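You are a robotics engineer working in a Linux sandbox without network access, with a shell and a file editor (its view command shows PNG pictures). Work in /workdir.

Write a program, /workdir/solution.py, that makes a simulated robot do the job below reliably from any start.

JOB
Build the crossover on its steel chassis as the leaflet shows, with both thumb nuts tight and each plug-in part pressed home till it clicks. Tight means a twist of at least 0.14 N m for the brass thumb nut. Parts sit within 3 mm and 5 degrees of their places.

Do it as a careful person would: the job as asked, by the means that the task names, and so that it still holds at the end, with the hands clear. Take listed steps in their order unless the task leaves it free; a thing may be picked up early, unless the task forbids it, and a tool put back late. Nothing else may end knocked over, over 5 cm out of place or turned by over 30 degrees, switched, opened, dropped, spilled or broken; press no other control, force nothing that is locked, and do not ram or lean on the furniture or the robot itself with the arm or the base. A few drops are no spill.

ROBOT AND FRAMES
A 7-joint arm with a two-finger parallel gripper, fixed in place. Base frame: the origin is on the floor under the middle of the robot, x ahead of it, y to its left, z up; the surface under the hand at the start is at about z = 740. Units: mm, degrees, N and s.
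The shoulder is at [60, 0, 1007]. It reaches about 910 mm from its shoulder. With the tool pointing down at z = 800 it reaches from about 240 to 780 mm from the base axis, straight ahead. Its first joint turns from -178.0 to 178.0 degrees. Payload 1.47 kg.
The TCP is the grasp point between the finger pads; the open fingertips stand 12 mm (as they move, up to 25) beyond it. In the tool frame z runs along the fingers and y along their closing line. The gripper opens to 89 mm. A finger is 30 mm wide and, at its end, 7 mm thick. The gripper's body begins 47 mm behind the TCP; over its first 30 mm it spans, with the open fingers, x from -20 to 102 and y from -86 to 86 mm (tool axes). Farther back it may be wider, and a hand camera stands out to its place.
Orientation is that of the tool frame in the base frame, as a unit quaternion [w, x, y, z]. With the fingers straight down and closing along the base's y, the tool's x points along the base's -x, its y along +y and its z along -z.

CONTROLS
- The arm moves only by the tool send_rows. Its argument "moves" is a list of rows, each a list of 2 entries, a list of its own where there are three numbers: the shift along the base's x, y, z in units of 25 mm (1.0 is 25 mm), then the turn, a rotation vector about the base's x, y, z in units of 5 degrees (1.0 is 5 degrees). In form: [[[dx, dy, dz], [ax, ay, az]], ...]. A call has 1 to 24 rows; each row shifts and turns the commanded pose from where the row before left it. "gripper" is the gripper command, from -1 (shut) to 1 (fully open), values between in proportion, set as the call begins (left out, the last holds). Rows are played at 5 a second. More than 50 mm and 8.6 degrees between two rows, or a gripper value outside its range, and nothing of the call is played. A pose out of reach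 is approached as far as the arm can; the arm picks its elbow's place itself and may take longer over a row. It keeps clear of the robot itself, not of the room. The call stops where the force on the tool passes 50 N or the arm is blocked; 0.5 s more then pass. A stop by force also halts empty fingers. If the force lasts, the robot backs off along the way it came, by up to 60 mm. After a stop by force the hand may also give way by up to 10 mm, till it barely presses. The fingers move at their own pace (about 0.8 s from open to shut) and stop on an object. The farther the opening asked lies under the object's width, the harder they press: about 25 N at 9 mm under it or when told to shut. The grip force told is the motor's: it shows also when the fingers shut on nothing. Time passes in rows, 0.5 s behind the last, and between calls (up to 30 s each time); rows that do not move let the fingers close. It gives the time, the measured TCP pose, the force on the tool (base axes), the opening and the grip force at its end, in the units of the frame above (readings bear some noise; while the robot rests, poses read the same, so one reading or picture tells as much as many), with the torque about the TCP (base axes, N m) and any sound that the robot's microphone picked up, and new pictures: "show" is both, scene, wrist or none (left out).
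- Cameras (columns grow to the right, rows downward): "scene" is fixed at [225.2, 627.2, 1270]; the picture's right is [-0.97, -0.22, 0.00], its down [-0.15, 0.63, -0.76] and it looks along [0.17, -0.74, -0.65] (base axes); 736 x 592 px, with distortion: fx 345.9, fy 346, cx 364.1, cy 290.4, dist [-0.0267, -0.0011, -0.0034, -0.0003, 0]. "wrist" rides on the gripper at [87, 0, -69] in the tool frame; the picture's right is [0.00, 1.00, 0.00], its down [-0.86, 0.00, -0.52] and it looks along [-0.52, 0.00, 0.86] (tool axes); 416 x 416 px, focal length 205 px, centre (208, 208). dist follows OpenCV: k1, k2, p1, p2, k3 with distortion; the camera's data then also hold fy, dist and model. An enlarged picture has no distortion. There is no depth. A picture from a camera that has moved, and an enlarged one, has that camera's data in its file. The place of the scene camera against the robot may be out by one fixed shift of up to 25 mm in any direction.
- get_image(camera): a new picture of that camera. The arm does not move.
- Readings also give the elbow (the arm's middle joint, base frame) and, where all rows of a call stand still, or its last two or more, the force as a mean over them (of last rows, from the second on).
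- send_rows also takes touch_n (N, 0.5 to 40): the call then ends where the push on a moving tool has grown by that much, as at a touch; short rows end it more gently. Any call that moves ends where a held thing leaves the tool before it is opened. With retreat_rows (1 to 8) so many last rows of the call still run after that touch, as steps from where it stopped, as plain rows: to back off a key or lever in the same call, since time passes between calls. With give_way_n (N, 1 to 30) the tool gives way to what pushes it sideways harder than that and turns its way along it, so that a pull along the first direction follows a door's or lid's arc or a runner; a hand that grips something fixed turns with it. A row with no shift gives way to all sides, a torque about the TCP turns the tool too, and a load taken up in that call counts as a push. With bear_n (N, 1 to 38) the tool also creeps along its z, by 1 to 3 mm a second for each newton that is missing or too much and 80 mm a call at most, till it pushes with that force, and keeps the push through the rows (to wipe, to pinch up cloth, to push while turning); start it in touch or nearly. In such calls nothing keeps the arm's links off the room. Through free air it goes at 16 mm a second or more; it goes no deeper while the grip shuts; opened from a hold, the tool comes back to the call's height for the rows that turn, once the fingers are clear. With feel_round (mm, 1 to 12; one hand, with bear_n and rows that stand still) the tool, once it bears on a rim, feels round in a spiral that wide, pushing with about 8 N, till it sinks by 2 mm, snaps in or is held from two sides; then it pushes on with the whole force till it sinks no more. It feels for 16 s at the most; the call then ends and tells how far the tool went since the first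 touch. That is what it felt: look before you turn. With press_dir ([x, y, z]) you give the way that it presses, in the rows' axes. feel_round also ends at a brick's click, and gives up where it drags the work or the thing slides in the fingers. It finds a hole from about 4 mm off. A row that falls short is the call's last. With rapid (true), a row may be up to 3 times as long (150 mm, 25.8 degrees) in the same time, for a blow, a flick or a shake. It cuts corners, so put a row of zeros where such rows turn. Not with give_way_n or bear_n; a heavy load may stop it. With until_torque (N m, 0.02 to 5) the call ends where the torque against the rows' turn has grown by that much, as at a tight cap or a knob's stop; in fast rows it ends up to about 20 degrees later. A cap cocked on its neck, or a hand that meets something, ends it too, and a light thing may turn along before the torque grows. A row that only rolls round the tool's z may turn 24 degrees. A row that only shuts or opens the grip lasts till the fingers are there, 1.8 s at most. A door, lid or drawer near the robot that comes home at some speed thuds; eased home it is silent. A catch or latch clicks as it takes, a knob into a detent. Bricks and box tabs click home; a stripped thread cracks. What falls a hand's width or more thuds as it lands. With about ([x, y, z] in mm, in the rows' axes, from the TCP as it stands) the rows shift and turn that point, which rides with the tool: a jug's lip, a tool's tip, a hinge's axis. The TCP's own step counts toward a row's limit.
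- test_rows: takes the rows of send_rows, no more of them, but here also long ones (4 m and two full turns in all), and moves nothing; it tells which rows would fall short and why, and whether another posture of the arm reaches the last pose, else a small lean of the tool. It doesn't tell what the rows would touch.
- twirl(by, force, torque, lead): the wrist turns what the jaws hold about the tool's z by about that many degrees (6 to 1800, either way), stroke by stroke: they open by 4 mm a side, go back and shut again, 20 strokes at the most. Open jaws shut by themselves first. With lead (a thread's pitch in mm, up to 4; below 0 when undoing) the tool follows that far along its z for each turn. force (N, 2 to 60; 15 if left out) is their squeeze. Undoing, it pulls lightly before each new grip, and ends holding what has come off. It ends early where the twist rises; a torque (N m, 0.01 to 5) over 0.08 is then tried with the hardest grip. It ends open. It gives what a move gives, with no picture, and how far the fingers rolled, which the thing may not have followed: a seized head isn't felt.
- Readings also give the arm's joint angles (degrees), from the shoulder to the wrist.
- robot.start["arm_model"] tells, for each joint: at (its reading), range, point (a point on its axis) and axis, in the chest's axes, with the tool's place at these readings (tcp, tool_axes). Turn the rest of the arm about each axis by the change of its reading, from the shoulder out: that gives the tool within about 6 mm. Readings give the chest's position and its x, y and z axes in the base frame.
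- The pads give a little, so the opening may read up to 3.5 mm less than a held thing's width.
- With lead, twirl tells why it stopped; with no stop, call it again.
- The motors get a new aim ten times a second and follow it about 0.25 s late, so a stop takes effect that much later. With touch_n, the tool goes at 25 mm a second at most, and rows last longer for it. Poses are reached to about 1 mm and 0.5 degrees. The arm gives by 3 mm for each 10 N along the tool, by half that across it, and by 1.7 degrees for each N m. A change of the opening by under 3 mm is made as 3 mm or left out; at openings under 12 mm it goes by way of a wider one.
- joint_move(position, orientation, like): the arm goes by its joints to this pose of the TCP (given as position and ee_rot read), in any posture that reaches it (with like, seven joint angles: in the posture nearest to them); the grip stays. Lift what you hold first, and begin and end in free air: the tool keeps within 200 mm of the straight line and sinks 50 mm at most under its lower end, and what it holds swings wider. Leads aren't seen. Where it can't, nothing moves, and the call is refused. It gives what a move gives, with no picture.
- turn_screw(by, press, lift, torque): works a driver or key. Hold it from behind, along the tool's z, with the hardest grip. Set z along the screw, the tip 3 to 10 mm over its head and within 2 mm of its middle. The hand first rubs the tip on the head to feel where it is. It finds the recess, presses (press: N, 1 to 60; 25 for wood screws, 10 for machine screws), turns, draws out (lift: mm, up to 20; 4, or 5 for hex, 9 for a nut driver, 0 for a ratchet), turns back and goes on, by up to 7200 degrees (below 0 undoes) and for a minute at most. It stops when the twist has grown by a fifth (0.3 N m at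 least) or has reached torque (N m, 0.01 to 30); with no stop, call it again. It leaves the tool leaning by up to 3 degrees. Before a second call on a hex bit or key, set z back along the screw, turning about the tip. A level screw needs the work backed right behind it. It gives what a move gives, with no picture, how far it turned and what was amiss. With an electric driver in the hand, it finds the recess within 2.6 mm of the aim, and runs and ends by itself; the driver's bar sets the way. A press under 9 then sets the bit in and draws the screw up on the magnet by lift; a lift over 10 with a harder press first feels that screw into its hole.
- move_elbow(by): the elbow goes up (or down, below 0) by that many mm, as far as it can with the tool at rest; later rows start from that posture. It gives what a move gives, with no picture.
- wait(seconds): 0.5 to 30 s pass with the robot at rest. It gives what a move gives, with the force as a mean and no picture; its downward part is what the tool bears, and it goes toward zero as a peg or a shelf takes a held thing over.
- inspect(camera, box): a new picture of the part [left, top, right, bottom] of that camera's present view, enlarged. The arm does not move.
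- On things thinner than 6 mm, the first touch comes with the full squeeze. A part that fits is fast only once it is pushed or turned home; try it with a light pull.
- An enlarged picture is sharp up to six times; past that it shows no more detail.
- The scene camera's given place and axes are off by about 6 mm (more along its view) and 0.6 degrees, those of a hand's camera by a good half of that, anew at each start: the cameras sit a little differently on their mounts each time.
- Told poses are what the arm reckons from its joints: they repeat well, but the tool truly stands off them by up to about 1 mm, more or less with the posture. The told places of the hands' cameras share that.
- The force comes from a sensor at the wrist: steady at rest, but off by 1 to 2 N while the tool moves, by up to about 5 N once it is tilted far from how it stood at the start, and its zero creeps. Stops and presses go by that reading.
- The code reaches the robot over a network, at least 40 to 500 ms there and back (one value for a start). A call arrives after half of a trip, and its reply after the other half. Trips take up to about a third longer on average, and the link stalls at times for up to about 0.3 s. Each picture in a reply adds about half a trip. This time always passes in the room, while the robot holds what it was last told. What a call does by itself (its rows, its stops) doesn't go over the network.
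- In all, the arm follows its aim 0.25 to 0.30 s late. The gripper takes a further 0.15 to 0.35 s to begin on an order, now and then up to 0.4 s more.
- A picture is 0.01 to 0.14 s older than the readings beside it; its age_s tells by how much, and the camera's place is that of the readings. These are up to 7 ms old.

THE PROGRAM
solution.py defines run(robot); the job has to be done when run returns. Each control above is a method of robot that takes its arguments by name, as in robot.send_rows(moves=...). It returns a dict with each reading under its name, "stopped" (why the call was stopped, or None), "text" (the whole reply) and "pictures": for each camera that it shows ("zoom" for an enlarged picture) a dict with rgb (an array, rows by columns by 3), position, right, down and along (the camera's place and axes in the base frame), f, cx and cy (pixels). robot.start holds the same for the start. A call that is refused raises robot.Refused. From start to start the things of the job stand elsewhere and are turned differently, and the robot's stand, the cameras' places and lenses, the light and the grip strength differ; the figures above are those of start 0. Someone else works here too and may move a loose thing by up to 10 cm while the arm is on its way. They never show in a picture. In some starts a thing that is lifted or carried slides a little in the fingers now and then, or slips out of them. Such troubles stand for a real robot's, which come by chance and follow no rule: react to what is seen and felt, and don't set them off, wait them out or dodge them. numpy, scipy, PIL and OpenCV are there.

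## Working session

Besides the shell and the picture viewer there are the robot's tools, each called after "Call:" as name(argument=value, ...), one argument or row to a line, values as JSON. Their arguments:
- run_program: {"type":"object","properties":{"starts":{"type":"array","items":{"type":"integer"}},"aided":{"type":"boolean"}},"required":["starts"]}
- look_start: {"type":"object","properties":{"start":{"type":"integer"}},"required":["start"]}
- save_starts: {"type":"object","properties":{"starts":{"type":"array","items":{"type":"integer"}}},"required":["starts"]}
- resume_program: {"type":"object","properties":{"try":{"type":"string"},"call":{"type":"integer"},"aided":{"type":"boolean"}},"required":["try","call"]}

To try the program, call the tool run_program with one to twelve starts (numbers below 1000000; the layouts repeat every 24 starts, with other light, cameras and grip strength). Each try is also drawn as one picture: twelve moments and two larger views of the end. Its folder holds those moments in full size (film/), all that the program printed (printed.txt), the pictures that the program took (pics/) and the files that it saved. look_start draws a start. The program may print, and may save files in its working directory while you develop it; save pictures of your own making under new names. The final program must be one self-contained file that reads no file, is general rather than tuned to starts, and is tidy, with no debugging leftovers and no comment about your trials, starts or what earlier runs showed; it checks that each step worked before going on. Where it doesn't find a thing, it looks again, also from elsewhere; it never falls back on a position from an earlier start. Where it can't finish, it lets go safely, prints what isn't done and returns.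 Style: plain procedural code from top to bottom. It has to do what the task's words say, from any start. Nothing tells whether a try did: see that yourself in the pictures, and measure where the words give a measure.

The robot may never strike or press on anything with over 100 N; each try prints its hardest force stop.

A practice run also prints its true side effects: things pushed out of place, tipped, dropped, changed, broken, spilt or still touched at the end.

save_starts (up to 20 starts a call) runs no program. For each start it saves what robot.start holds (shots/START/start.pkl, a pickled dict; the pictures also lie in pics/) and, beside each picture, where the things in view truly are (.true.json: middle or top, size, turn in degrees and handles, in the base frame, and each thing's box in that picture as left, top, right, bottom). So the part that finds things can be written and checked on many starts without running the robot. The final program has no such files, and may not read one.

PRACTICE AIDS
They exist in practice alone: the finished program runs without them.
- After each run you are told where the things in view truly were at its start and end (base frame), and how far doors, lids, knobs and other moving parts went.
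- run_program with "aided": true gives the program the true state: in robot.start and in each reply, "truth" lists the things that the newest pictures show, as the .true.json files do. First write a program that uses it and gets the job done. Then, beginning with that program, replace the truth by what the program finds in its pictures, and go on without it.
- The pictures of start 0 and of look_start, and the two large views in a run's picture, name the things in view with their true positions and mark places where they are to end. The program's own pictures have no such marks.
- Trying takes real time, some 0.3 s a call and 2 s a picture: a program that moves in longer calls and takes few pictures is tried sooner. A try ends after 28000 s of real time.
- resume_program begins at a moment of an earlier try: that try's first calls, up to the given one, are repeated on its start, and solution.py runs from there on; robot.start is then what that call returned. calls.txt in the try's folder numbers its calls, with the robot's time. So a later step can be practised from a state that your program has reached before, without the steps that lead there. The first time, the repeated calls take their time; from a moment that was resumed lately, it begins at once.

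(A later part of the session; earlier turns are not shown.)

```bash
cd /workdir && cat src/c_fit.py
```

```text
# ---------------------------------------------------------------- fitting models to pictures

def project(view, points):
    c = (points - view.T[:3, 3]) @ view.T[:3, :3]
    return c[..., :2] / np.maximum(c[..., 2:], 1e-3) * view.f + view.centre


def sample(image, pixels):
    pixels = np.float32(pixels).reshape(len(pixels), -1, 2)
    return cv2.remap(image, pixels, None, cv2.INTER_LINEAR, borderMode=cv2.BORDER_REPLICATE)


def in_picture(view, pixels, border=3):
    return ((pixels > border) & (pixels < np.array(view.rgb.shape[1::-1]) - 1 - border)).all(-1)


def outline(shape, T, view, others=()):
    """The edge points that a view shows of a thing: places, pixels and unit normals in the picture."""
    eye = apply(inverse(T), view.T[:3, 3])
    edges = shape.edges
    to_eye = unit(eye - edges[:, 0])
    edges = edges[np.maximum((edges[:, 2] * to_eye).sum(1), (edges[:, 3] * to_eye).sum(1)) > 0.08]
    points, along = [edges[:, 0]], [edges[:, 1]]
    for x, y, low, high, diameter in shape.tubes:
        flat = (eye - (x, y, 0)) * (1, 1, 0)
        if np.linalg.norm(flat) > diameter + 0.25 * abs(eye[2]):
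            heights = np.arange(low + 1, high - 0.5, 2.0)[:, None]
            for side in (-1, 1):
                out = turn(Z, side * np.degrees(np.arccos(diameter / 2 / np.linalg.norm(flat)))) @ unit(flat)
                points.append(out * diameter / 2 + (x, y, 0) + heights * Z)
                along.append(np.tile(Z, (len(heights), 1)))
    points, along = np.concatenate(points), np.concatenate(along) @ T[:3, :3].T
    shown = ~hidden(shape.solids, eye, points) if len(shape.solids) > 1 else np.ones(len(points), bool)
    points = apply(T, points)
    pixels = project(view, points)
    shown &= in_picture(view, pixels)
    shown[shown] = ~hidden(others, view.T[:3, 3], points[shown])
    shown[shown] = sample(view.masked, pixels[shown])[:, 0] == 0 if shown.any() else []
    way = unit(project(view, points + 0.1 * along) - pixels)
    return points[shown], pixels[shown], np.stack([-way[:, 1], way[:, 0]], 1)[shown]


def find_edges(view, pixels, normals, reach):
    """Looks along each normal for the likeliest edge; gives its offset in pixels and its quality."""
    steps = np.arange(-np.ceil(reach) - 2, np.ceil(reach) + 2.1)
    lines = pixels[:, None] + steps[None, :, None] * normals[:, None]
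    gx, gy = sample(view.gx, lines), sample(view.gy, lines)
    nx, ny = normals[:, None, 0:1], normals[:, None, 1:2]
    across = np.linalg.norm(gx * nx + gy * ny, axis=2)
    aside = np.linalg.norm(gx * ny - gy * nx, axis=2)
    left, mid, right = across[:, :-2], across[:, 1:-1], across[:, 2:]
    offset = steps[1:-1] + np.clip(0.5 * (right - left) / np.maximum(2 * mid - left - right, 1e-6), -0.5, 0.5)
    clean = np.maximum(mid - aside[:, 1:-1], 0) ** 2
    quality = clean / (clean + view.grain ** 2) * ((mid >= left) & (mid >= right))
    best = np.argmax(quality * np.exp(-(offset / reach) ** 2) * mid ** 0.2, axis=1)
    rows = np.arange(len(pixels))
    return offset[rows, best], quality[rows, best]


def edge_equations(shape, T, view, reach, others):
    """For each edge point: where it is, which way a shift shows, the shift seen (mm), and a weight."""
    points, pixels, normals = outline(shape, T, view, others)
    if len(points) < 4:
        return np.zeros((0, 3)), np.zeros((0, 3)), np.zeros(0), np.zeros(0)
    c = (points - view.T[:3, 3]) @ view.T[:3, :3]
    scale = c[:, 2] / view.f
    reach = max(reach, 1.3 * np.median(scale))
    offset, quality = find_edges(view, pixels, normals, reach / np.median(scale))
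    ways = np.c_[normals, -(normals * c[:, :2]).sum(1) / c[:, 2]] @ view.T[:3, :3].T
    shift = offset * scale
    return points, ways, shift, quality / (1 + (2 * shift / reach) ** 2) ** 2


def fit(shape, T, views, reaches=(4, 3, 2, 1.4, 1, 0.7, 0.5), slack=(5, 5, 5, 20, 20, 20), others=()):
    """Moves a model onto the edges in the views; slack tells how far it may be off, in mm and degrees.
    Gives the pose and the share of the model's edges that the pictures bear out."""
    stiffness = 0.5 / np.r_[slack[:3], np.radians(slack[3:])] ** 2
    gone, support = np.zeros(6), 0.0
    for reach in reaches:
        found = [edge_equations(shape, T, view, reach, others) for view in views]
        points, ways, shift, weight = (np.concatenate(part) for part in zip(*found))
        if len(points) < 8:
            return T, 0.0
        J = np.c_[ways, np.cross(points - T[:3, 3], ways)]
        H = (J.T * weight) @ J
        step = np.linalg.solve(H * (1 + 0.01 * np.eye(6)) + np.diag(stiffness), J.T @ (weight * shift) - stiffness * gone)
        T, gone, support = nudged(T, step), gone + step, weight.mean()
    return T, support


def attitudes(shape):
    """A coarse choice of all the ways in which a part may lie."""
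    if not shape.is_round:
        faces = np.eye(3), turn(X, 90), turn(Y, 90)
        leans = [np.eye(3)] + [turn(axis, by) for axis in (X, Y) for by in (-17, 17)]
        return [turn(Z, yaw) @ lean @ face for face in faces for lean in leans for yaw in range(0, 180, 15)]
    rings = [(0, 1), (20, 6), (42, 10), (68, 16), (90, 24)]
    if len(shape.solids) > 1:
        rings += [(115, 14), (150, 8), (180, 1)]
    return [turn(Z, 360 * i / n) @ turn(Y, tilt) for tilt, n in rings for i in range(n)]


def edge_maps(view, shrink):
    """How strong an edge lies at each pixel of the shrunk picture, for each of eight directions."""
    rgb = cv2.resize(view.rgb, None, fx=shrink, fy=shrink, interpolation=cv2.INTER_AREA)
    gx, gy = cv2.Sobel(rgb, -1, 1, 0, scale=1 / 8), cv2.Sobel(rgb, -1, 0, 1, scale=1 / 8)
    maps = []
    for a in np.arange(8) * np.pi / 8:
        across = np.linalg.norm(gx * np.cos(a) + gy * np.sin(a), axis=2)
        clean = np.maximum(across - 1.5 * np.linalg.norm(gx * np.sin(a) - gy * np.cos(a), axis=2), 0)
        maps.append(cv2.GaussianBlur(cv2.dilate(np.float32(clean / (clean + 1.5 * view.grain)), np.ones((2, 2))), (0, 0), 0.7))
    return np.array(maps)


def search(shape, views, near, spread, floors, z_slack):
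    """Tries a part in every attitude at every place within spread of near, lying at one of the heights floors.
    Gives the likeliest poses, refined, each with its support."""
    steps = np.arange(-spread, spread + 0.1, 1.5)
    moves = np.array([(x, y, z - floors[0]) for x in steps for y in steps for z in floors])
    base, layers = np.r_[near[:2], floors[0] + shape.size.min() / 2], []
    for view in views:
        shrink = min(1.0, 1.3 * np.linalg.norm(view.T[:3, 3] - base) / view.f)
        shifts = np.rint((project(view, base + moves) - project(view, base)) * shrink).astype(int)
        pad = np.abs(shifts).max() + 1
        maps = np.pad(edge_maps(view, shrink), ((0, 0), (pad, pad), (pad, pad)), constant_values=0.2)
        layers.append((view, shrink, pad, maps, shifts @ (1, maps.shape[2])))
    found = [[] for _ in floors]
    for R in attitudes(shape):
        T, score = pose((*near[:2], floors[0] - underside(placed(pose(R=R), shape.solids))), R), np.zeros(len(moves))
        for view, shrink, pad, maps, shifts in layers:
            _, pixels, normals = (a[::2] for a in outline(shape, T, view))
            if len(pixels) > 4:
                u, v = np.rint((pixels.T + 0.5) * shrink - 0.5).astype(int) + pad
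                way = np.rint(np.arctan2(normals[:, 1], normals[:, 0]) * 8 / np.pi).astype(int) % 8
                score += maps.ravel()[np.ravel_multi_index((way, v, u), maps.shape)[:, None] + shifts].mean(0)
        for i, level in enumerate(found):
            best = score[i::len(floors)].argmax() * len(floors) + i
            level.append((score[best], shifted(T, moves[best])))
    return [fit(shape, T, views, (3, 2.5, 2, 1.5, 1.2, 1, 0.7, 0.5, 0.5), (3, 3, z_slack, 20, 20, 20))
            for level in found for _, T in sorted(level, key=lambda f: -f[0])[:8]]


def tone(rgb):
    red, green, blue = np.moveaxis(np.log(rgb + 4.0), -1, 0)
    return np.stack([red - green, green - blue, green], -1)


def likeness(tones, kind):
    middle, spread = np.float32(TONES[kind])
    return np.exp(-0.5 * (((tones - middle) / spread) ** 2).sum(-1))


def as_view(picture, offset, mount):
    """A picture made ready for fitting; offset and mount correct the camera's told pose."""
    axes = np.array([picture['right'], picture['down'], picture['along']]).T
    told = pose(picture['position'] - offset, Rotation.from_matrix(axes).as_matrix())
    rgb = cv2.GaussianBlur(np.float32(picture['rgb']), (0, 0), 0.8)
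    gx, gy = cv2.Sobel(rgb, -1, 1, 0, scale=1 / 8), cv2.Sobel(rgb, -1, 0, 1, scale=1 / 8)
    grain = max(2.0, 3 * float(np.median(np.linalg.norm(gx, axis=2))))
    return SimpleNamespace(told=told, T=told @ mount, f=picture['f'], rgb=rgb, gx=gx, gy=gy, grain=grain,
                           centre=np.array([picture['cx'], picture['cy']]) - 0.5,
                           masked=np.zeros(rgb.shape[:2], np.uint8))
```

```bash
cd /workdir && cat src/d_arm.py
```

```text
# ---------------------------------------------------------------- the arm and the hand

class Setback(Exception):
    """Something did not go as planned; the step is tried again from a new look."""


arm = SimpleNamespace()       # the robot, its last readings, its commanded pose and what it holds
world = SimpleNamespace()     # what is known of the bench

CELL, CORNER = 2.0, np.array([180.0, -640.0])      # maps of the bench, x along their rows
CELLS = np.stack(np.meshgrid(np.arange(420), np.arange(740), indexing='ij'), -1) * CELL + CORNER
OPEN = 88.8
CAMERA = pose((86.7, 0, -69.5), turn(Z, 90) @ turn(X, -31.13))
DOWN = np.diag([1.0, -1.0, -1.0])     # fingers down, camera on the far side


def fingertip(width):
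    """How far the fingertips stand beyond the TCP; they swing on 55 mm links."""
    return float(np.sqrt(55 ** 2 - (width / 2 - 9) ** 2) - 30.1)


def finger_solids(width):
    tip, solids = fingertip(width), []
    for side in (-1, 1):
        for low, high, inner, outer, across in ((0, 19, 0, 7, 30), (19, 38, 0, 13, 31), (38, 70, 1, 33, 22)):
            middle = (0, side * (width + inner + outer) / 2, tip - (low + high) / 2)
            solids.append(block(middle, (across, outer - inner, high - low)))
    return solids


def body_solids(width):
    """The linkage, the housing, the wrist, the camera with its bracket, and the cable's plug."""
    return [block((0, 0, -70), (44, max(width + 84, 100), 46)), block((0, 0, -122), (72, 96, 90)), block((0, 0, -230), (90, 90, 126)),
            block((86, 0, -77), (36, 44, 40)), block((55, 0, -110), (50, 24, 44)), block((-45, 0, -114), (26, 30, 40))]


def skin(solids, gap):
    """Points all over the faces of some boxes."""
    points = []
    for S, half, _ in solids:
        grid = np.stack(np.meshgrid(*(np.linspace(-h, h, int(np.ceil(2 * h / gap)) + 1) for h in half)), -1).reshape(-1, 3)
        points.append(apply(S, grid[np.isclose(np.abs(grid), half).any(1)]))
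    return np.concatenate(points)


def forward(joints):
    """The tool's pose, and a point on each joint's axis with that axis."""
    turns = Rotation.from_rotvec(arm.axes * np.radians(joints - arm.rest)[:, None]).as_matrix()
    T, points, axes = np.eye(4), [], []
    for point, axis, R in zip(arm.points, arm.axes, turns):
        points.append(apply(T, point))
        axes.append(T[:3, :3] @ axis)
        T = T @ pose(point - R @ point, R)
    return T @ arm.rest_tool, np.array(points), np.array(axes)


def tool_pose(p, yaw, tilt=0.0):
    """Fingers down with the camera towards the heading yaw; a positive tilt raises the camera."""
    return pose(p, turn(Z, yaw) @ turn(Y, -tilt) @ DOWN)


def bearing(p):
    return heading(p - arm.points[0])


def radius(p):
    return np.linalg.norm((p - arm.points[0])[..., :2], axis=-1)


def roll_and_lean(T):
    """Splits a tool's orientation into its roll from the arm's own heading and its lean from the vertical."""
    z = T[:3, 2]
    lean = unit(np.cross(-Z, z)) * np.radians(angle(-Z, z))
    yaw = heading(Rotation.from_rotvec(-lean).apply(T[:3, 0]))
    return wrap(yaw - bearing(T[:3, 3])), turn(Z, -yaw) @ lean


def posture(T):
    """Joint angles that reach T with the elbow up and clear of all limits, or None."""
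    roll = roll_and_lean(T)[0]
    if abs(roll) > 160 or radius(T[:3, 3] - 247 * T[:3, 2]) > 720:
        return None
    joints, free = np.array([bearing(T[:3, 3]), 30, 0, 90, 0, 60, -roll]), [0, 1, 3, 4, 5, 6]
    for _ in range(30):
        at, points, axes = forward(joints)
        miss = np.r_[T[:3, 3] - at[:3, 3], 300 * rotvec(T[:3, :3] @ at[:3, :3].T)]
        if np.linalg.norm(miss) < 0.5:
            within = (joints > arm.limits[:, 0] + 8) & (joints < arm.limits[:, 1] - 8)
            wrist_free = np.linalg.norm(points[5] - points[1]) < 636 and points[5, 2] > world.table + 105
            return joints if within.all() and wrist_free else None
        J = np.c_[np.cross(axes, at[:3, 3] - points), 300 * axes].T[:, free]
        step = np.degrees(np.linalg.solve(J.T @ J + 100 * np.eye(6), J.T @ miss))
        joints[free] += step * min(1, 20 / np.abs(step).max())
    return None


def read(reply):
    w, x, y, z = reply['ee_rot']
    arm.T = pose(reply['position'], Rotation.from_quat([x, y, z, w]).as_matrix())
    arm.joints, arm.width = np.array(reply['joint angles']), reply['grip_width']
    arm.force, arm.text = np.array(reply['contact_force']), reply['text']
    return reply


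def control(name, **arguments):
    """A call that leaves the tool wherever it comes to rest."""
    reply = read(getattr(arm.robot, name)(**arguments))
    arm.aim = arm.T
    return reply


def between(a, b, s):
    """The pose at the share s of the way from a to b; the wrist rolls the way that its joint allows."""
    (roll_a, lean_a), (roll_b, lean_b) = roll_and_lean(a), roll_and_lean(b)
    p = a[:3, 3] + s * (b[:3, 3] - a[:3, 3])
    lean = Rotation.from_rotvec(lean_a + s * (lean_b - lean_a)).as_matrix()
    return pose(p, turn(Z, bearing(p) + roll_a + s * (roll_b - roll_a)) @ lean @ DOWN)


def row(a, b):
    return [((b[:3, 3] - a[:3, 3]) / 25).tolist(), (np.degrees(rotvec(b[:3, :3] @ a[:3, :3].T)) / 5).tolist()]


def leg(a, b, pace):
    """Poses from a to b, one for each row."""
    for count in itertools.count(max(1, int(np.ceil(np.linalg.norm(b[:3, 3] - a[:3, 3]) / pace)))):
        poses = [between(a, b, i / count) for i in range(count + 1)]
        if all(np.linalg.norm(row(p, q)[1]) < 1.68 for p, q in zip(poses, poses[1:])):
            return poses[1:]


def follow(goals, pace=45.0, width=None, **options):
    """Moves through the goals in straight lines, by pace mm a row. Gives why it stopped early, or None."""
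    poses = [arm.aim]
    for goal in goals:
        poses += leg(poses[-1], goal, pace)
    if width is not None:
        options['gripper'] = float(np.clip(2 * width / OPEN - 1, -1, 1))
    for i in range(0, len(poses) - 1, 24):
        part = poses[i:i + 25]
        reply = read(arm.robot.send_rows(moves=[row(a, b) for a, b in zip(part, part[1:])], **options))
        if reply['stopped']:
            arm.aim = arm.T
            return reply['stopped']
    miss = np.r_[arm.T[:3, 3] - poses[-1][:3, 3], rotvec(arm.T[:3, :3] @ poses[-1][:3, :3].T)]
    arm.aim = nudged(poses[-1], miss * (0.3 if np.linalg.norm(miss[:3]) < 1.5 else 1.0))
    return None


def move(*goals, **options):
    stopped = follow(goals, **options)
    if stopped:
        raise Setback(f'a move was cut short: {stopped}')


def grip(width):
    move(arm.aim, width=width)


@functools.lru_cache(maxsize=None)
def hand_skin(width):
    """Points all over the hand, and the room that each wants beyond what the fingertips need."""
    solids = finger_solids(width) + body_solids(width)
    gaps = [3.5, 5, 8] * 2 + [9] * (len(solids) - 6)
    points = [skin([solid], gap) for solid, gap in zip(solids, gaps)]
    return np.concatenate(points), np.concatenate([np.full(len(p), 0.7 * (gap - 3.5)) for p, gap in zip(points, gaps)])


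def clearance(T, width, solids):
    """How near the hand comes to the bench and to some solids."""
    points, slack = hand_skin(round(width))
    points = apply(T, points)
    low = points[:, 2] < max(world.table + 75, points[:, 2].min() + 1)
    return (np.minimum(distance(solids, points[low]), points[low, 2] - world.table) - slack[low]).min()


def on_map(image, points):
    return sample(image, ((points[..., :2] - CORNER) / CELL)[..., ::-1].reshape(-1, 1, 2))[:, 0].reshape(points.shape[:-1])


def clutter_depths(points):
    """How deep points lie in the clutter round the work, sideways and from above; it may rise steeply."""
    inside = on_map(world.clutter, points) + 4
    return inside, world.table + np.clip(52 + 1.5 * inside, 0, 195) - points[:, 2]


def intrusion(T, width):
    return max(0.0, np.minimum(*clutter_depths(apply(T, hand_skin(round(width))[0][::5]))).max())


def raised(T):
    """T, lifted until the hand, with what it holds, passes over all that stands on the bench."""
    points = hand_skin(40)[0][::5]
    if arm.held:
        points = np.r_[points, apply(arm.hold, arm.held.shape.edges[:, 0])]
    points = apply(T, points)
    inside, under = clutter_depths(points)
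    return shifted(T, Z * max(0.0, world.table + 72 - points[:, 2].min(), (under * (inside > -20)).max()))


def travel(goal, width=None):
    """Straight up, across and down to the goal."""
    start, end = raised(arm.aim), raised(goal)
    way = [raised(between(start, end, s)) for s in (0, 0.25, 0.5, 0.75)] + [end, goal]
    if all(np.allclose(T, between(start, end, s), atol=3) for T, s in zip(way, (0, 0.25, 0.5, 0.75))):
        way = [start, end, goal]
    way = [b for a, b in zip([arm.aim] + way, way) if not np.allclose(a, b, atol=1e-3)]
    move(*way, goal, width=width)
    if abs(arm.joints[2]) > 25 and arm.joints[1] > 15:
        read(arm.robot.move_elbow(by=100))
    if np.linalg.norm(arm.T[:3, 3] - goal[:3, 3]) > 3:
        move(goal, goal)
    if np.linalg.norm(arm.T[:3, 3] - goal[:3, 3]) > 6:
        raise Setback('the arm did not get there')


def swing_to(goal):
    """Goes by the joints, which leaves the elbow up."""
    x, y, z, w = Rotation.from_matrix(goal[:3, :3]).as_quat().tolist()
    control('joint_move', position=goal[:3, 3].tolist(), orientation=[w, x, y, z], like=posture(goal).tolist())


def wake(robot):
    described, chest = robot.start['arm_model'], np.array(robot.start['chest position'])
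    arm.robot, arm.held, arm.hold, arm.mount = robot, None, None, np.eye(4)
    arm.rest, arm.limits = np.array(described['at']), np.array(described['range'])
    arm.points, arm.axes = np.array(described['point']) + chest, unit(described['axis'])
    arm.rest_tool = pose(described['tcp'] + chest, Rotation.from_matrix(np.array(described['tool_axes']).T).as_matrix())
    read(robot.start)
    arm.aim = arm.T
    world.table, world.things, world.clutter = 740.0, [], np.full(CELLS.shape[:2], -999, np.float32)
    told = as_view(robot.start['pictures']['wrist'], 0, arm.mount).told
    arm.offset = (told @ inverse(CAMERA) - arm.T)[:3, 3]


def snap(box):
    """An enlarged picture from the wrist camera, with the hand's own outline masked."""
    view = as_view(arm.robot.inspect(camera='wrist', box=[int(round(b)) for b in box])['pictures']['zoom'], arm.offset, arm.mount)
    view.tool, view.width = view.told @ inverse(CAMERA), arm.width
    mask_hand(view)
    return view


def mask_hand(view):
    for solid in finger_solids(view.width) + body_solids(view.width)[:1]:
        corners = project(view, apply(view.tool, skin([solid], 200)))
        cv2.fillConvexPoly(view.masked, cv2.convexHull(np.int32(np.clip(corners, -5000, 5000))), 1)
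    grow = 2 * int(view.f * 0.008) + 1
    view.masked = cv2.dilate(view.masked, np.ones((grow, grow), np.uint8))


def snap_at(point, half_size):
    """A picture of what lies within half_size mm of a point."""
    start = arm.robot.start['pictures']['wrist']
    side = start['rgb'].shape[0]
    seen = apply(inverse(arm.T @ CAMERA @ arm.mount), point)
    half = np.clip(half_size * start['f'] / seen[2], side / 12 + 1, side / 2)
    u, v = np.clip(seen[:2] / seen[2] * start['f'] + (start['cx'], start['cy']), half, side - half)
    return snap((u - half, v - half, u + half, v + half))
```

```bash
cd /workdir && cat src/e_survey.py src/f_look.py
```

```text
# ---------------------------------------------------------------- finding the things on the bench

NEEDED = {'large coil': 1, 'small coil': 1, **dict.fromkeys(SOCKETS, 1), 'nut': 2, 'spacer': 4}


def thing(kind, T, score=1.0):
    return SimpleNamespace(kind=kind, shape=MODELS[kind], T=T, score=score, fitted=False, sure=False)


def forget(part):
    world.things = [t for t in world.things if t is not part]


def solids_but(*left_out):
    return [solid for t in world.things if not any(t is other for other in left_out) for solid in placed(t.T, t.shape.solids)]


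def cell_points(height):
    return np.dstack([CELLS, np.full(CELLS.shape[:2], height)])


def from_above(view, height):
    """A view's colours laid out on the map, and where it has any."""
    pixels = project(view, cell_points(height))
    seen = in_picture(view, pixels, 1) & (sample(view.masked, pixels) == 0)
    return sample(view.tones, pixels), seen


def set_tones(view):
    """Takes the colour cast and the exposure out of a view, by the wood in it; glare counts as white."""
    tones = tone(view.rgb) - np.float32([*world.wood, 0])
    wood = np.abs(tones[..., :2]).max(-1) < 0.05
    tones[..., 2] -= np.percentile(tones[wood, 2] if wood.mean() > 0.08 else tones[..., 2], 88) - 0.1
    tones[(view.rgb > (245, 232, 200)).all(-1), :2] = (-0.135, -0.18)
    view.tones = tones


def wood_colour(views):
    """The commonest warm colour."""
    tones = np.concatenate([tone(view.rgb[::3, ::3]).reshape(-1, 3) for view in views])
    counts = np.float32(np.histogram2d(tones[:, 0], tones[:, 1], 60, [(0.05, 0.65), (0.15, 0.75)])[0])
    peak = np.unravel_index(cv2.GaussianBlur(counts, (0, 0), 1.5).argmax(), counts.shape)
    return np.array(peak) * 0.01 + (0.055, 0.155)


def colour_map(layers, kind):
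    total = sum(likeness(tones, kind) * seen for tones, seen in layers)
    return np.float32(total / np.maximum(sum(seen.astype(int) for _, seen in layers), 1))


def peaks(image, apart, count):
    """The highest places of a map, which may be a coarser one."""
    image, found, step = image.copy(), [], len(CELLS) // len(image)
    for _ in range(count):
        i, j = np.unravel_index(image.argmax(), image.shape)
        found.append((float(image[i, j]), CELLS[i * step, j * step]))
        cv2.circle(image, (int(j), int(i)), int(apart / CELL / step), -9.0, -1)
    return found


def oblong(length, width, yaw, cell):
    grid = np.stack(np.meshgrid(*[np.arange(-200, 201, cell)] * 2, indexing='ij'), -1) @ turn(Z, yaw)[:2, :2]
    return np.float32((np.abs(grid) < (length / 2, width / 2)).all(-1))


def footprints(things, margin):
    covered = np.zeros(CELLS.shape[:2], np.uint8)
    for t in things:
        corners = apply(t.T, np.array(list(itertools.product((-1, 1), repeat=3))) * (t.shape.size / 2 + margin))
        cv2.fillConvexPoly(covered, cv2.convexHull(np.int32(np.rint((corners[:, 1::-1] - CORNER[::-1]) / CELL))), 1)
    return covered > 0


def find_plate(kind, views, layers, height):
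    """Finds one of the large flat things as an oblong of its colour, then by its edges."""
    shape, others, guesses = MODELS[kind], solids_but(), []
    colour = (colour_map(layers, kind) * ~footprints(world.things, 0))[::2, ::2]
    for yaw in range(0, 180, 4):
        inner = oblong(*shape.size[:2], yaw, 2 * CELL)
        border = oblong(*shape.size[:2] + 20, yaw, 2 * CELL) - inner
        match = cv2.filter2D(colour, -1, inner / inner.sum() - 0.6 * border / border.sum(), borderType=cv2.BORDER_CONSTANT)
        guesses += [(score, place, yaw) for score, place in peaks(match, 100, 2)]
    guesses.sort(key=lambda guess: -guess[0])
    leans, slack = [np.eye(3)], (9, 9, 0.3, 0.02, 0.02, 5)
    if kind == 'board':
        leans, slack = leans + [turn(axis, by) for axis in (X, Y) for by in (-7, 7)], (9, 9, 9, 5, 5, 5)
    tried, best = [], thing(kind, None, 0.0)
    for score, place, yaw in guesses:
        if len(tried) == 4 or score * 0.6 < best.score:
            break
        if all(np.linalg.norm(place - p) > 25 or abs(wrap(2 * (yaw - y))) > 12 for p, y in tried):
            tried.append((place, yaw))
            near = views_of(views, np.r_[place, height], 4, -20)
            for flip, lean in itertools.product((0, 180), leans):
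                T = pose((*place, height), lean @ turn(Z, yaw + flip))
                T, support = fit(shape, T, near, (12, 9, 6, 4, 3, 2, 1.5, 1.2, 1.2), slack, others)
                if support * score > best.score:
                    best = thing(kind, T, support * score)
    return best


def views_of(views, point, most, border):
    shown = [view for view in views if in_picture(view, project(view, point), border)]
    return sorted(shown, key=lambda view: np.linalg.norm(view.T[:3, 3] - point))[:most]


def map_clutter(layers):
    """Maps how far each place lies inside (above 0) or outside whatever is neither bench nor part of the job."""
    wood = np.max([likeness(tones, 'wood') * seen for tones, seen in layers], 0) > 0.3
    wood = cv2.morphologyEx(np.uint8(wood), cv2.MORPH_OPEN, np.ones((7, 7), np.uint8))
    _, patch, stats, _ = cv2.connectedComponentsWithStats(wood | footprints([t for t in world.things if t.kind not in NEEDED], 10))
    bench = np.uint8(patch == 1 + stats[1:, cv2.CC_STAT_AREA].argmax())
    other = cv2.morphologyEx(1 - bench, cv2.MORPH_OPEN, np.ones((37, 37), np.uint8))
    world.clutter = (cv2.distanceTransform(other, cv2.DIST_L2, 3) - cv2.distanceTransform(1 - other, cv2.DIST_L2, 3)) * CELL


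def floors_near(point):
    """The heights at which something near a point may lie."""
    floors, covered = [world.table], world.table
    for t in world.things:
        if t.kind not in NEEDED:
            local = apply(inverse(t.T), point) * (1, 1, 0)
            within, height = (t.shape.size / 2 - np.abs(local))[:2].min(), apply(t.T, local)[2]
            floors += [height] * bool(within > -15)
            covered = max(covered, height * (within > 12))
    return sorted({round(height) for height in floors if height >= covered})


def colour_match(kind, T, views):
    shape = MODELS[kind]
    points = apply(T, [np.array(p) * shape.size * 0.26 for p in itertools.product((-1, 0, 1), repeat=3)])
    shares = [likeness(sample(view.tones, project(view, points))[:, 0], kind).mean() for view in views]
    return float(np.max(shares) + np.mean(shares)) / 2


def sunk(part):
    """How deep a part would lie inside the bench or the large things, where it seems to be."""
    points = apply(part.T, part.shape.edges[:, 0])
    plates = [solid for t in world.things if t.kind not in NEEDED for solid in placed(t.T, t.shape.solids[:1])]
    return -min(distance(plates, points).min(), points[:, 2].min() - world.table)


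def recognise(kind, views, near, spread, z_slack):
    """The likeliest pose of a part near a place, scored by its edges and its colour."""
    fits = search(MODELS[kind], views, near, spread, floors_near(near), z_slack)
    parts = [thing(kind, T, support * colour_match(kind, T, views) ** 0.5) for T, support in fits]
    return max(parts, key=lambda part: part.score - 0.1 * max(sunk(part) - 2, 0))


def blobs(kind, layers, allowed, count):
    """Where there are patches of a part's colour and size."""
    blur, strength = np.sort(MODELS[kind].size)[1:].mean() / 3.2 / CELL, []
    for tones, seen in layers:
        colour = likeness(tones, kind) * seen
        strength.append((cv2.GaussianBlur(colour, (0, 0), blur) - cv2.GaussianBlur(colour, (0, 0), 2.2 * blur)) * seen)
    return peaks(np.max(strength, 0) * allowed, 20, count)


def stands_free(part):
    """Whether a part lies clear of the other parts and of the studs' collars."""
    core = apply(part.T, [np.array(p) * part.shape.size * 0.2 for p in itertools.product((-1, 1), repeat=3)])
    others = [t for t in world.things if t is not part and t.kind in (*NEEDED, 'chassis')]
    return distance([s for t in others for s in placed(t.T, t.shape.solids[t.kind == 'chassis':])], core).min() > 0


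def find_parts(wanted, views, left_out):
    """Adds loose parts to what is known; wanted tells how many of each kind, left_out where not to look."""
    layers, found = [from_above(view, world.table + 15) for view in views], []
    for kind, count in wanted.items():
        clear_cases = 0
        for strength, place in blobs(kind, layers, ~left_out & (world.clutter < -8), count + 6):
            if strength < 0.04 or clear_cases == count:
                break
            point = np.r_[place, world.table + 15]
            part = recognise(kind, views_of(views, point, 2, 12) or views_of(views, point, 1, -5), point, 10.5, 0.25)
            part.score *= min(1, strength / 0.25)
            if part.score > 0.15 and stands_free(part) and all(t.kind != kind or np.linalg.norm(t.T - part.T) > 8 for t in found):
                found.append(part)
                clear_cases += part.score > 0.4
    wanted = dict(wanted)
    for part in sorted(found, key=lambda t: -t.score):
        if wanted[part.kind] and stands_free(part):
            wanted[part.kind] -= 1
            world.things.append(part)
    return found

# ---------------------------------------------------------------- looking

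STATIONS = ([(545 + 45 * (abs(y) < 300), y, 25) for y in range(-270, 451, 180)]
            + [(460, y, 5) for y in range(540, -361, -180)])      # x, y and tilt of the hand


def station(x, y, tilt):
    return tool_pose((x, y, world.table + 270), 0, tilt)


def calibrate_camera():
    """Finds how the camera sits on its mount, from the outlines of the open fingers against the bench."""
    lines = [((-11, 45, 11), (11, 45, 11)), ((-15, 45, 7), (-15, 45, -22)), ((15, 46, 11), (15, 50, 11)), ((15, 52.1, 8), (15, 52.1, -4))]
    fingers = model([line_edge(*np.multiply(line, (1, side, 1)), X, X, 0.7) for line in lines for side in (-1, 1)], [])
    views = []
    for x, y, tilt in STATIONS[2::-1]:
        travel(station(x, y, tilt), OPEN)
        for side in (-1, 1):
            views.append(snap_at(apply(arm.T, (0, 45 * side, 0)), 42))
            views[-1].T, views[-1].masked = CAMERA, views[-1].masked * 0
    guesses = [(0, 0, 0), (0, 0, 3), (0, 0, -3), (2, 0, 0), (-2, 0, 0), (3, 0, -5), (-3, 0, 5)]
    fits = [fit(fingers, pose(guess), views, (3, 2, 1.5, 1, 1, 0.7, 0.7, 0.5), (5, 5, 5, 0.03, 0.03, 0.03)) for guess in guesses]
    T, support = max(fits, key=lambda f: f[1])
    arm.mount = inverse(T @ CAMERA) @ CAMERA
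    return support


def tour(stations):
    views = []
    for x, y, tilt in stations:
        travel(station(x, y, tilt), OPEN)
        views.append(snap((88, 0, 328, 240)))
    return views


def toned(views):
    for view in views:
        set_tones(view)
    return views


def missing():
    """How many parts of each kind have not been found."""
    counts = {kind: count - sum(t.kind == kind for t in world.things) for kind, count in NEEDED.items()}
    return {kind: count for kind, count in counts.items() if count}


def survey():
    """Looks over the whole bench and finds all that is in view."""
    views = tour(STATIONS)
    world.wood, world.things = wood_colour(views), []
    layers = [from_above(view, world.table + 10) for view in toned(views)]
    for kind, height in (('board', 20), ('chassis', PLATE), ('parts mat', MAT), ('board rest', MAT)):
        world.things.append(find_plate(kind, views, layers, world.table + height))
    world.board, world.chassis = world.things[:2]
    map_clutter(layers)
    find_parts(missing(), views, footprints([world.board], -4))


def look_round(point, reach):
    """Looks for the missing parts within reach of a point."""
    x = np.clip(point[0] - 40, 430, 560)
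    views = toned(tour([(x, np.clip(point[1], -330, 480) + side * 70, np.clip((point[0] - 480) / 10, 0, 25)) for side in (-1, 1)]))
    find_parts(missing(), views, np.linalg.norm(CELLS - point[:2], axis=2) > reach)


def compass(length, count=8):
    return [turn(Z, a) @ X * length for a in np.arange(count) * 360 / count]


def look_at(point, sides, half_size, height=150):
    """A picture of a point from above, with the camera off to whichever of the sides is easiest."""
    choices, now = [], roll_and_lean(arm.aim)[0]
    for side, roll, tilt in itertools.product(sides, (now, *range(-140, 141, 20)), (0, 15, 30, 45)):
        eye = point + side + height * Z
        T = tool_pose(eye, bearing(eye) + roll, tilt) @ pose(-CAMERA[:3, 3])
        u, v, depth = apply(inverse(T @ CAMERA), point)
        if abs(u) < 0.7 * depth and -0.7 * depth < v < 0.12 * depth:
            high = raised(T)
            cost = abs(roll - now) + 0.3 * abs(roll) + 2 * tilt + 3 * (high - T)[2, 3] + 0.2 * np.linalg.norm((T - arm.aim)[:3, 3])
            choices.append((cost, high))
    for _, T in sorted(choices, key=lambda choice: choice[0]):
        if posture(T) is not None:
            travel(T, OPEN)
            return toned([snap_at(point, half_size)])[0]
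    raise Setback('there is no place to look from')


def look_twice(point, sides, half_size, height=150):
    first = look_at(point, sides, half_size, height)
    others = [side for side in compass(55, 12) if np.linalg.norm((point + side - first.T[:3, 3])[:2]) > 100]
    return [first, look_at(point, others or compass(55), half_size, height)]


def facing(part, view, normal):
    """How squarely a view sees the face of a part that has this normal."""
    return float(unit(apply(inverse(part.T), view.T[:3, 3]) - normal * part.shape.size / 2) @ normal)


def face_colours(part, view, points):
    return np.log(sample(view.rgb, project(view, apply(part.T, points))) + 12.0)


def top_evidence(part, view):
    """Above 0 where a view shows that a part's z points to its top, below 0 where to its bottom.
    The print on a box sits nearer its top; a can's top bears a disc, and the plug's two screws."""
    length, width, height = part.shape.size
    if part.kind in PRINTED:
        side = max(Y, -Y, key=lambda normal: facing(part, view, normal))
        rows = np.linspace(-height / 2 + 2, height / 2 - 2, 24)
        grid = [[(x, side[1] * width / 2, z) for x in np.arange(-length / 2 + 3, length / 2 - 3, 0.4)] for z in rows]
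        ink = np.linalg.norm(np.diff(face_colours(part, view, grid), axis=1), axis=2).mean(1)
        plain = np.percentile(ink, 20) + 1e-3
        ink = np.maximum(ink - 1.3 * plain, 0)
        return np.clip(ink @ rows / (ink.sum() + 3 * plain) / 1.5, -1, 1) * np.clip(4 * facing(part, view, side) - 0.8, 0, 1)
    end, ring = max(Z, -Z, key=lambda normal: facing(part, view, normal)), np.array(compass(1, 12))
    if part.shape.is_round:
        marks, plain = ring * 0.17 * length, ring * 0.39 * length
    else:
        marks, plain = np.r_[ring - 5.5 * X, ring + 5.5 * X], np.r_[ring - 5 * Y, ring + 5 * Y, ring]
    marks, plain = (np.median(face_colours(part, view, points + end * height / 2)[:, 0], 0) for points in (marks, plain))
    marked = np.clip((np.linalg.norm(marks - plain) - 0.28) / 0.14, -1, 1)
    return end[2] * marked * np.clip(5 * facing(part, view, end) - 1.2, 0, 1)


def telling_sides(part):
    """From where to look at a part so as to tell its top from its bottom."""
    normal = part.T[:3, 1 if part.kind in PRINTED else 2]
    if part.kind not in SOCKETS or part.sure or abs(normal[2]) > 0.7:
        return compass(65)
    return [turn(Z, by) @ unit(normal * (1, 1, 0)) * 100 for by in (-20, 0, 20, 160, 180, 200)]


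def find_top(part, views):
    """Turns a part's pose so that its z points to its top; a spacer or coil may go either way up."""
    evidence = part.T[2, 2] if part.kind != 'nut' else 1
    if part.kind in SOCKETS:
        evidence = sum(top_evidence(part, view) for view in views) + part.sure * part.T[2, 2] * (abs(part.T[2, 2]) > 0.9)
        for _ in range(2):
            if abs(evidence) < 0.7:
                part.sure = False
                sides = [side for side in telling_sides(part) if np.linalg.norm((part.T[:3, 3] + side - views[-1].T[:3, 3])[:2]) > 60]
                views = views + [look_at(part.T[:3, 3], sides, 50, 135)]
                evidence += top_evidence(part, views[-1])
    if evidence < 0:
        part.T = part.T @ pose(R=turn(X, 180))


def rested(part):
    """A part's pose, set exactly on the bench or mat where it lies flat or nearly so."""
    up = part.T[2, :3]
    face = squarest(part.shape, up)
    T = part.T @ pose(R=swing(face, up)) if angle(face, up) < 4 else part.T
    gaps = np.array(floors_near(T[:3, 3])) - underside(placed(T, part.shape.solids))
    gap = gaps[np.abs(gaps).argmin()]
    return shifted(T, Z * gap * (abs(gap) < 2.5))


def examine(part):
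    """Measures a loose part, and those next to it, from close by. A part that isn't there is forgotten."""
    point = part.T[:3, 3]
    views = look_twice(point, telling_sides(part), 62)
    for other in [t for t in world.things if t.kind in NEEDED and not t.fitted and np.linalg.norm(t.T[:3, 3] - point) < 55]:
        seen = recognise(other.kind, views, other.T[:3, 3], 13.5, 1.0)
        if seen.score > (0.13 if other is part else 0.3):
            other.T, other.score = rested(seen), seen.score
        elif other is part:
            forget(part)
    if not any(t is part for t in world.things):
        raise Setback(f'the {part.kind} is not where it was')
    find_top(part, views)


def place_plate(plate, T):
    """Takes a new pose of the chassis or the board; all that is fitted to the chassis goes along."""
    change = T @ inverse(plate.T)
    for t in world.things:
        if t is plate or (t.fitted and (plate.fitted or plate is world.chassis)):
            t.T = change @ t.T


def sight(plate, far=4):
    """Measures the chassis or the board from two sides, where it may be off by far mm."""
    views = look_twice(plate.T[:3, 3], compass(60), 160, 190)
    slack = (9, 9, 3, 0.05, 0.05, 9) if plate is world.chassis or plate.fitted else (9, 9, 5, 5, 5, 9)
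    T, plate.score = fit(plate.shape, plate.T, views, (far, far, 0.6 * far + 1, 3, 2, 1.4, 1, 0.8, 0.8), slack, solids_but(plate))
    if plate.score < 0.2:
        raise Setback(f'the {plate.kind} is not where it was')
    place_plate(plate, T)
```

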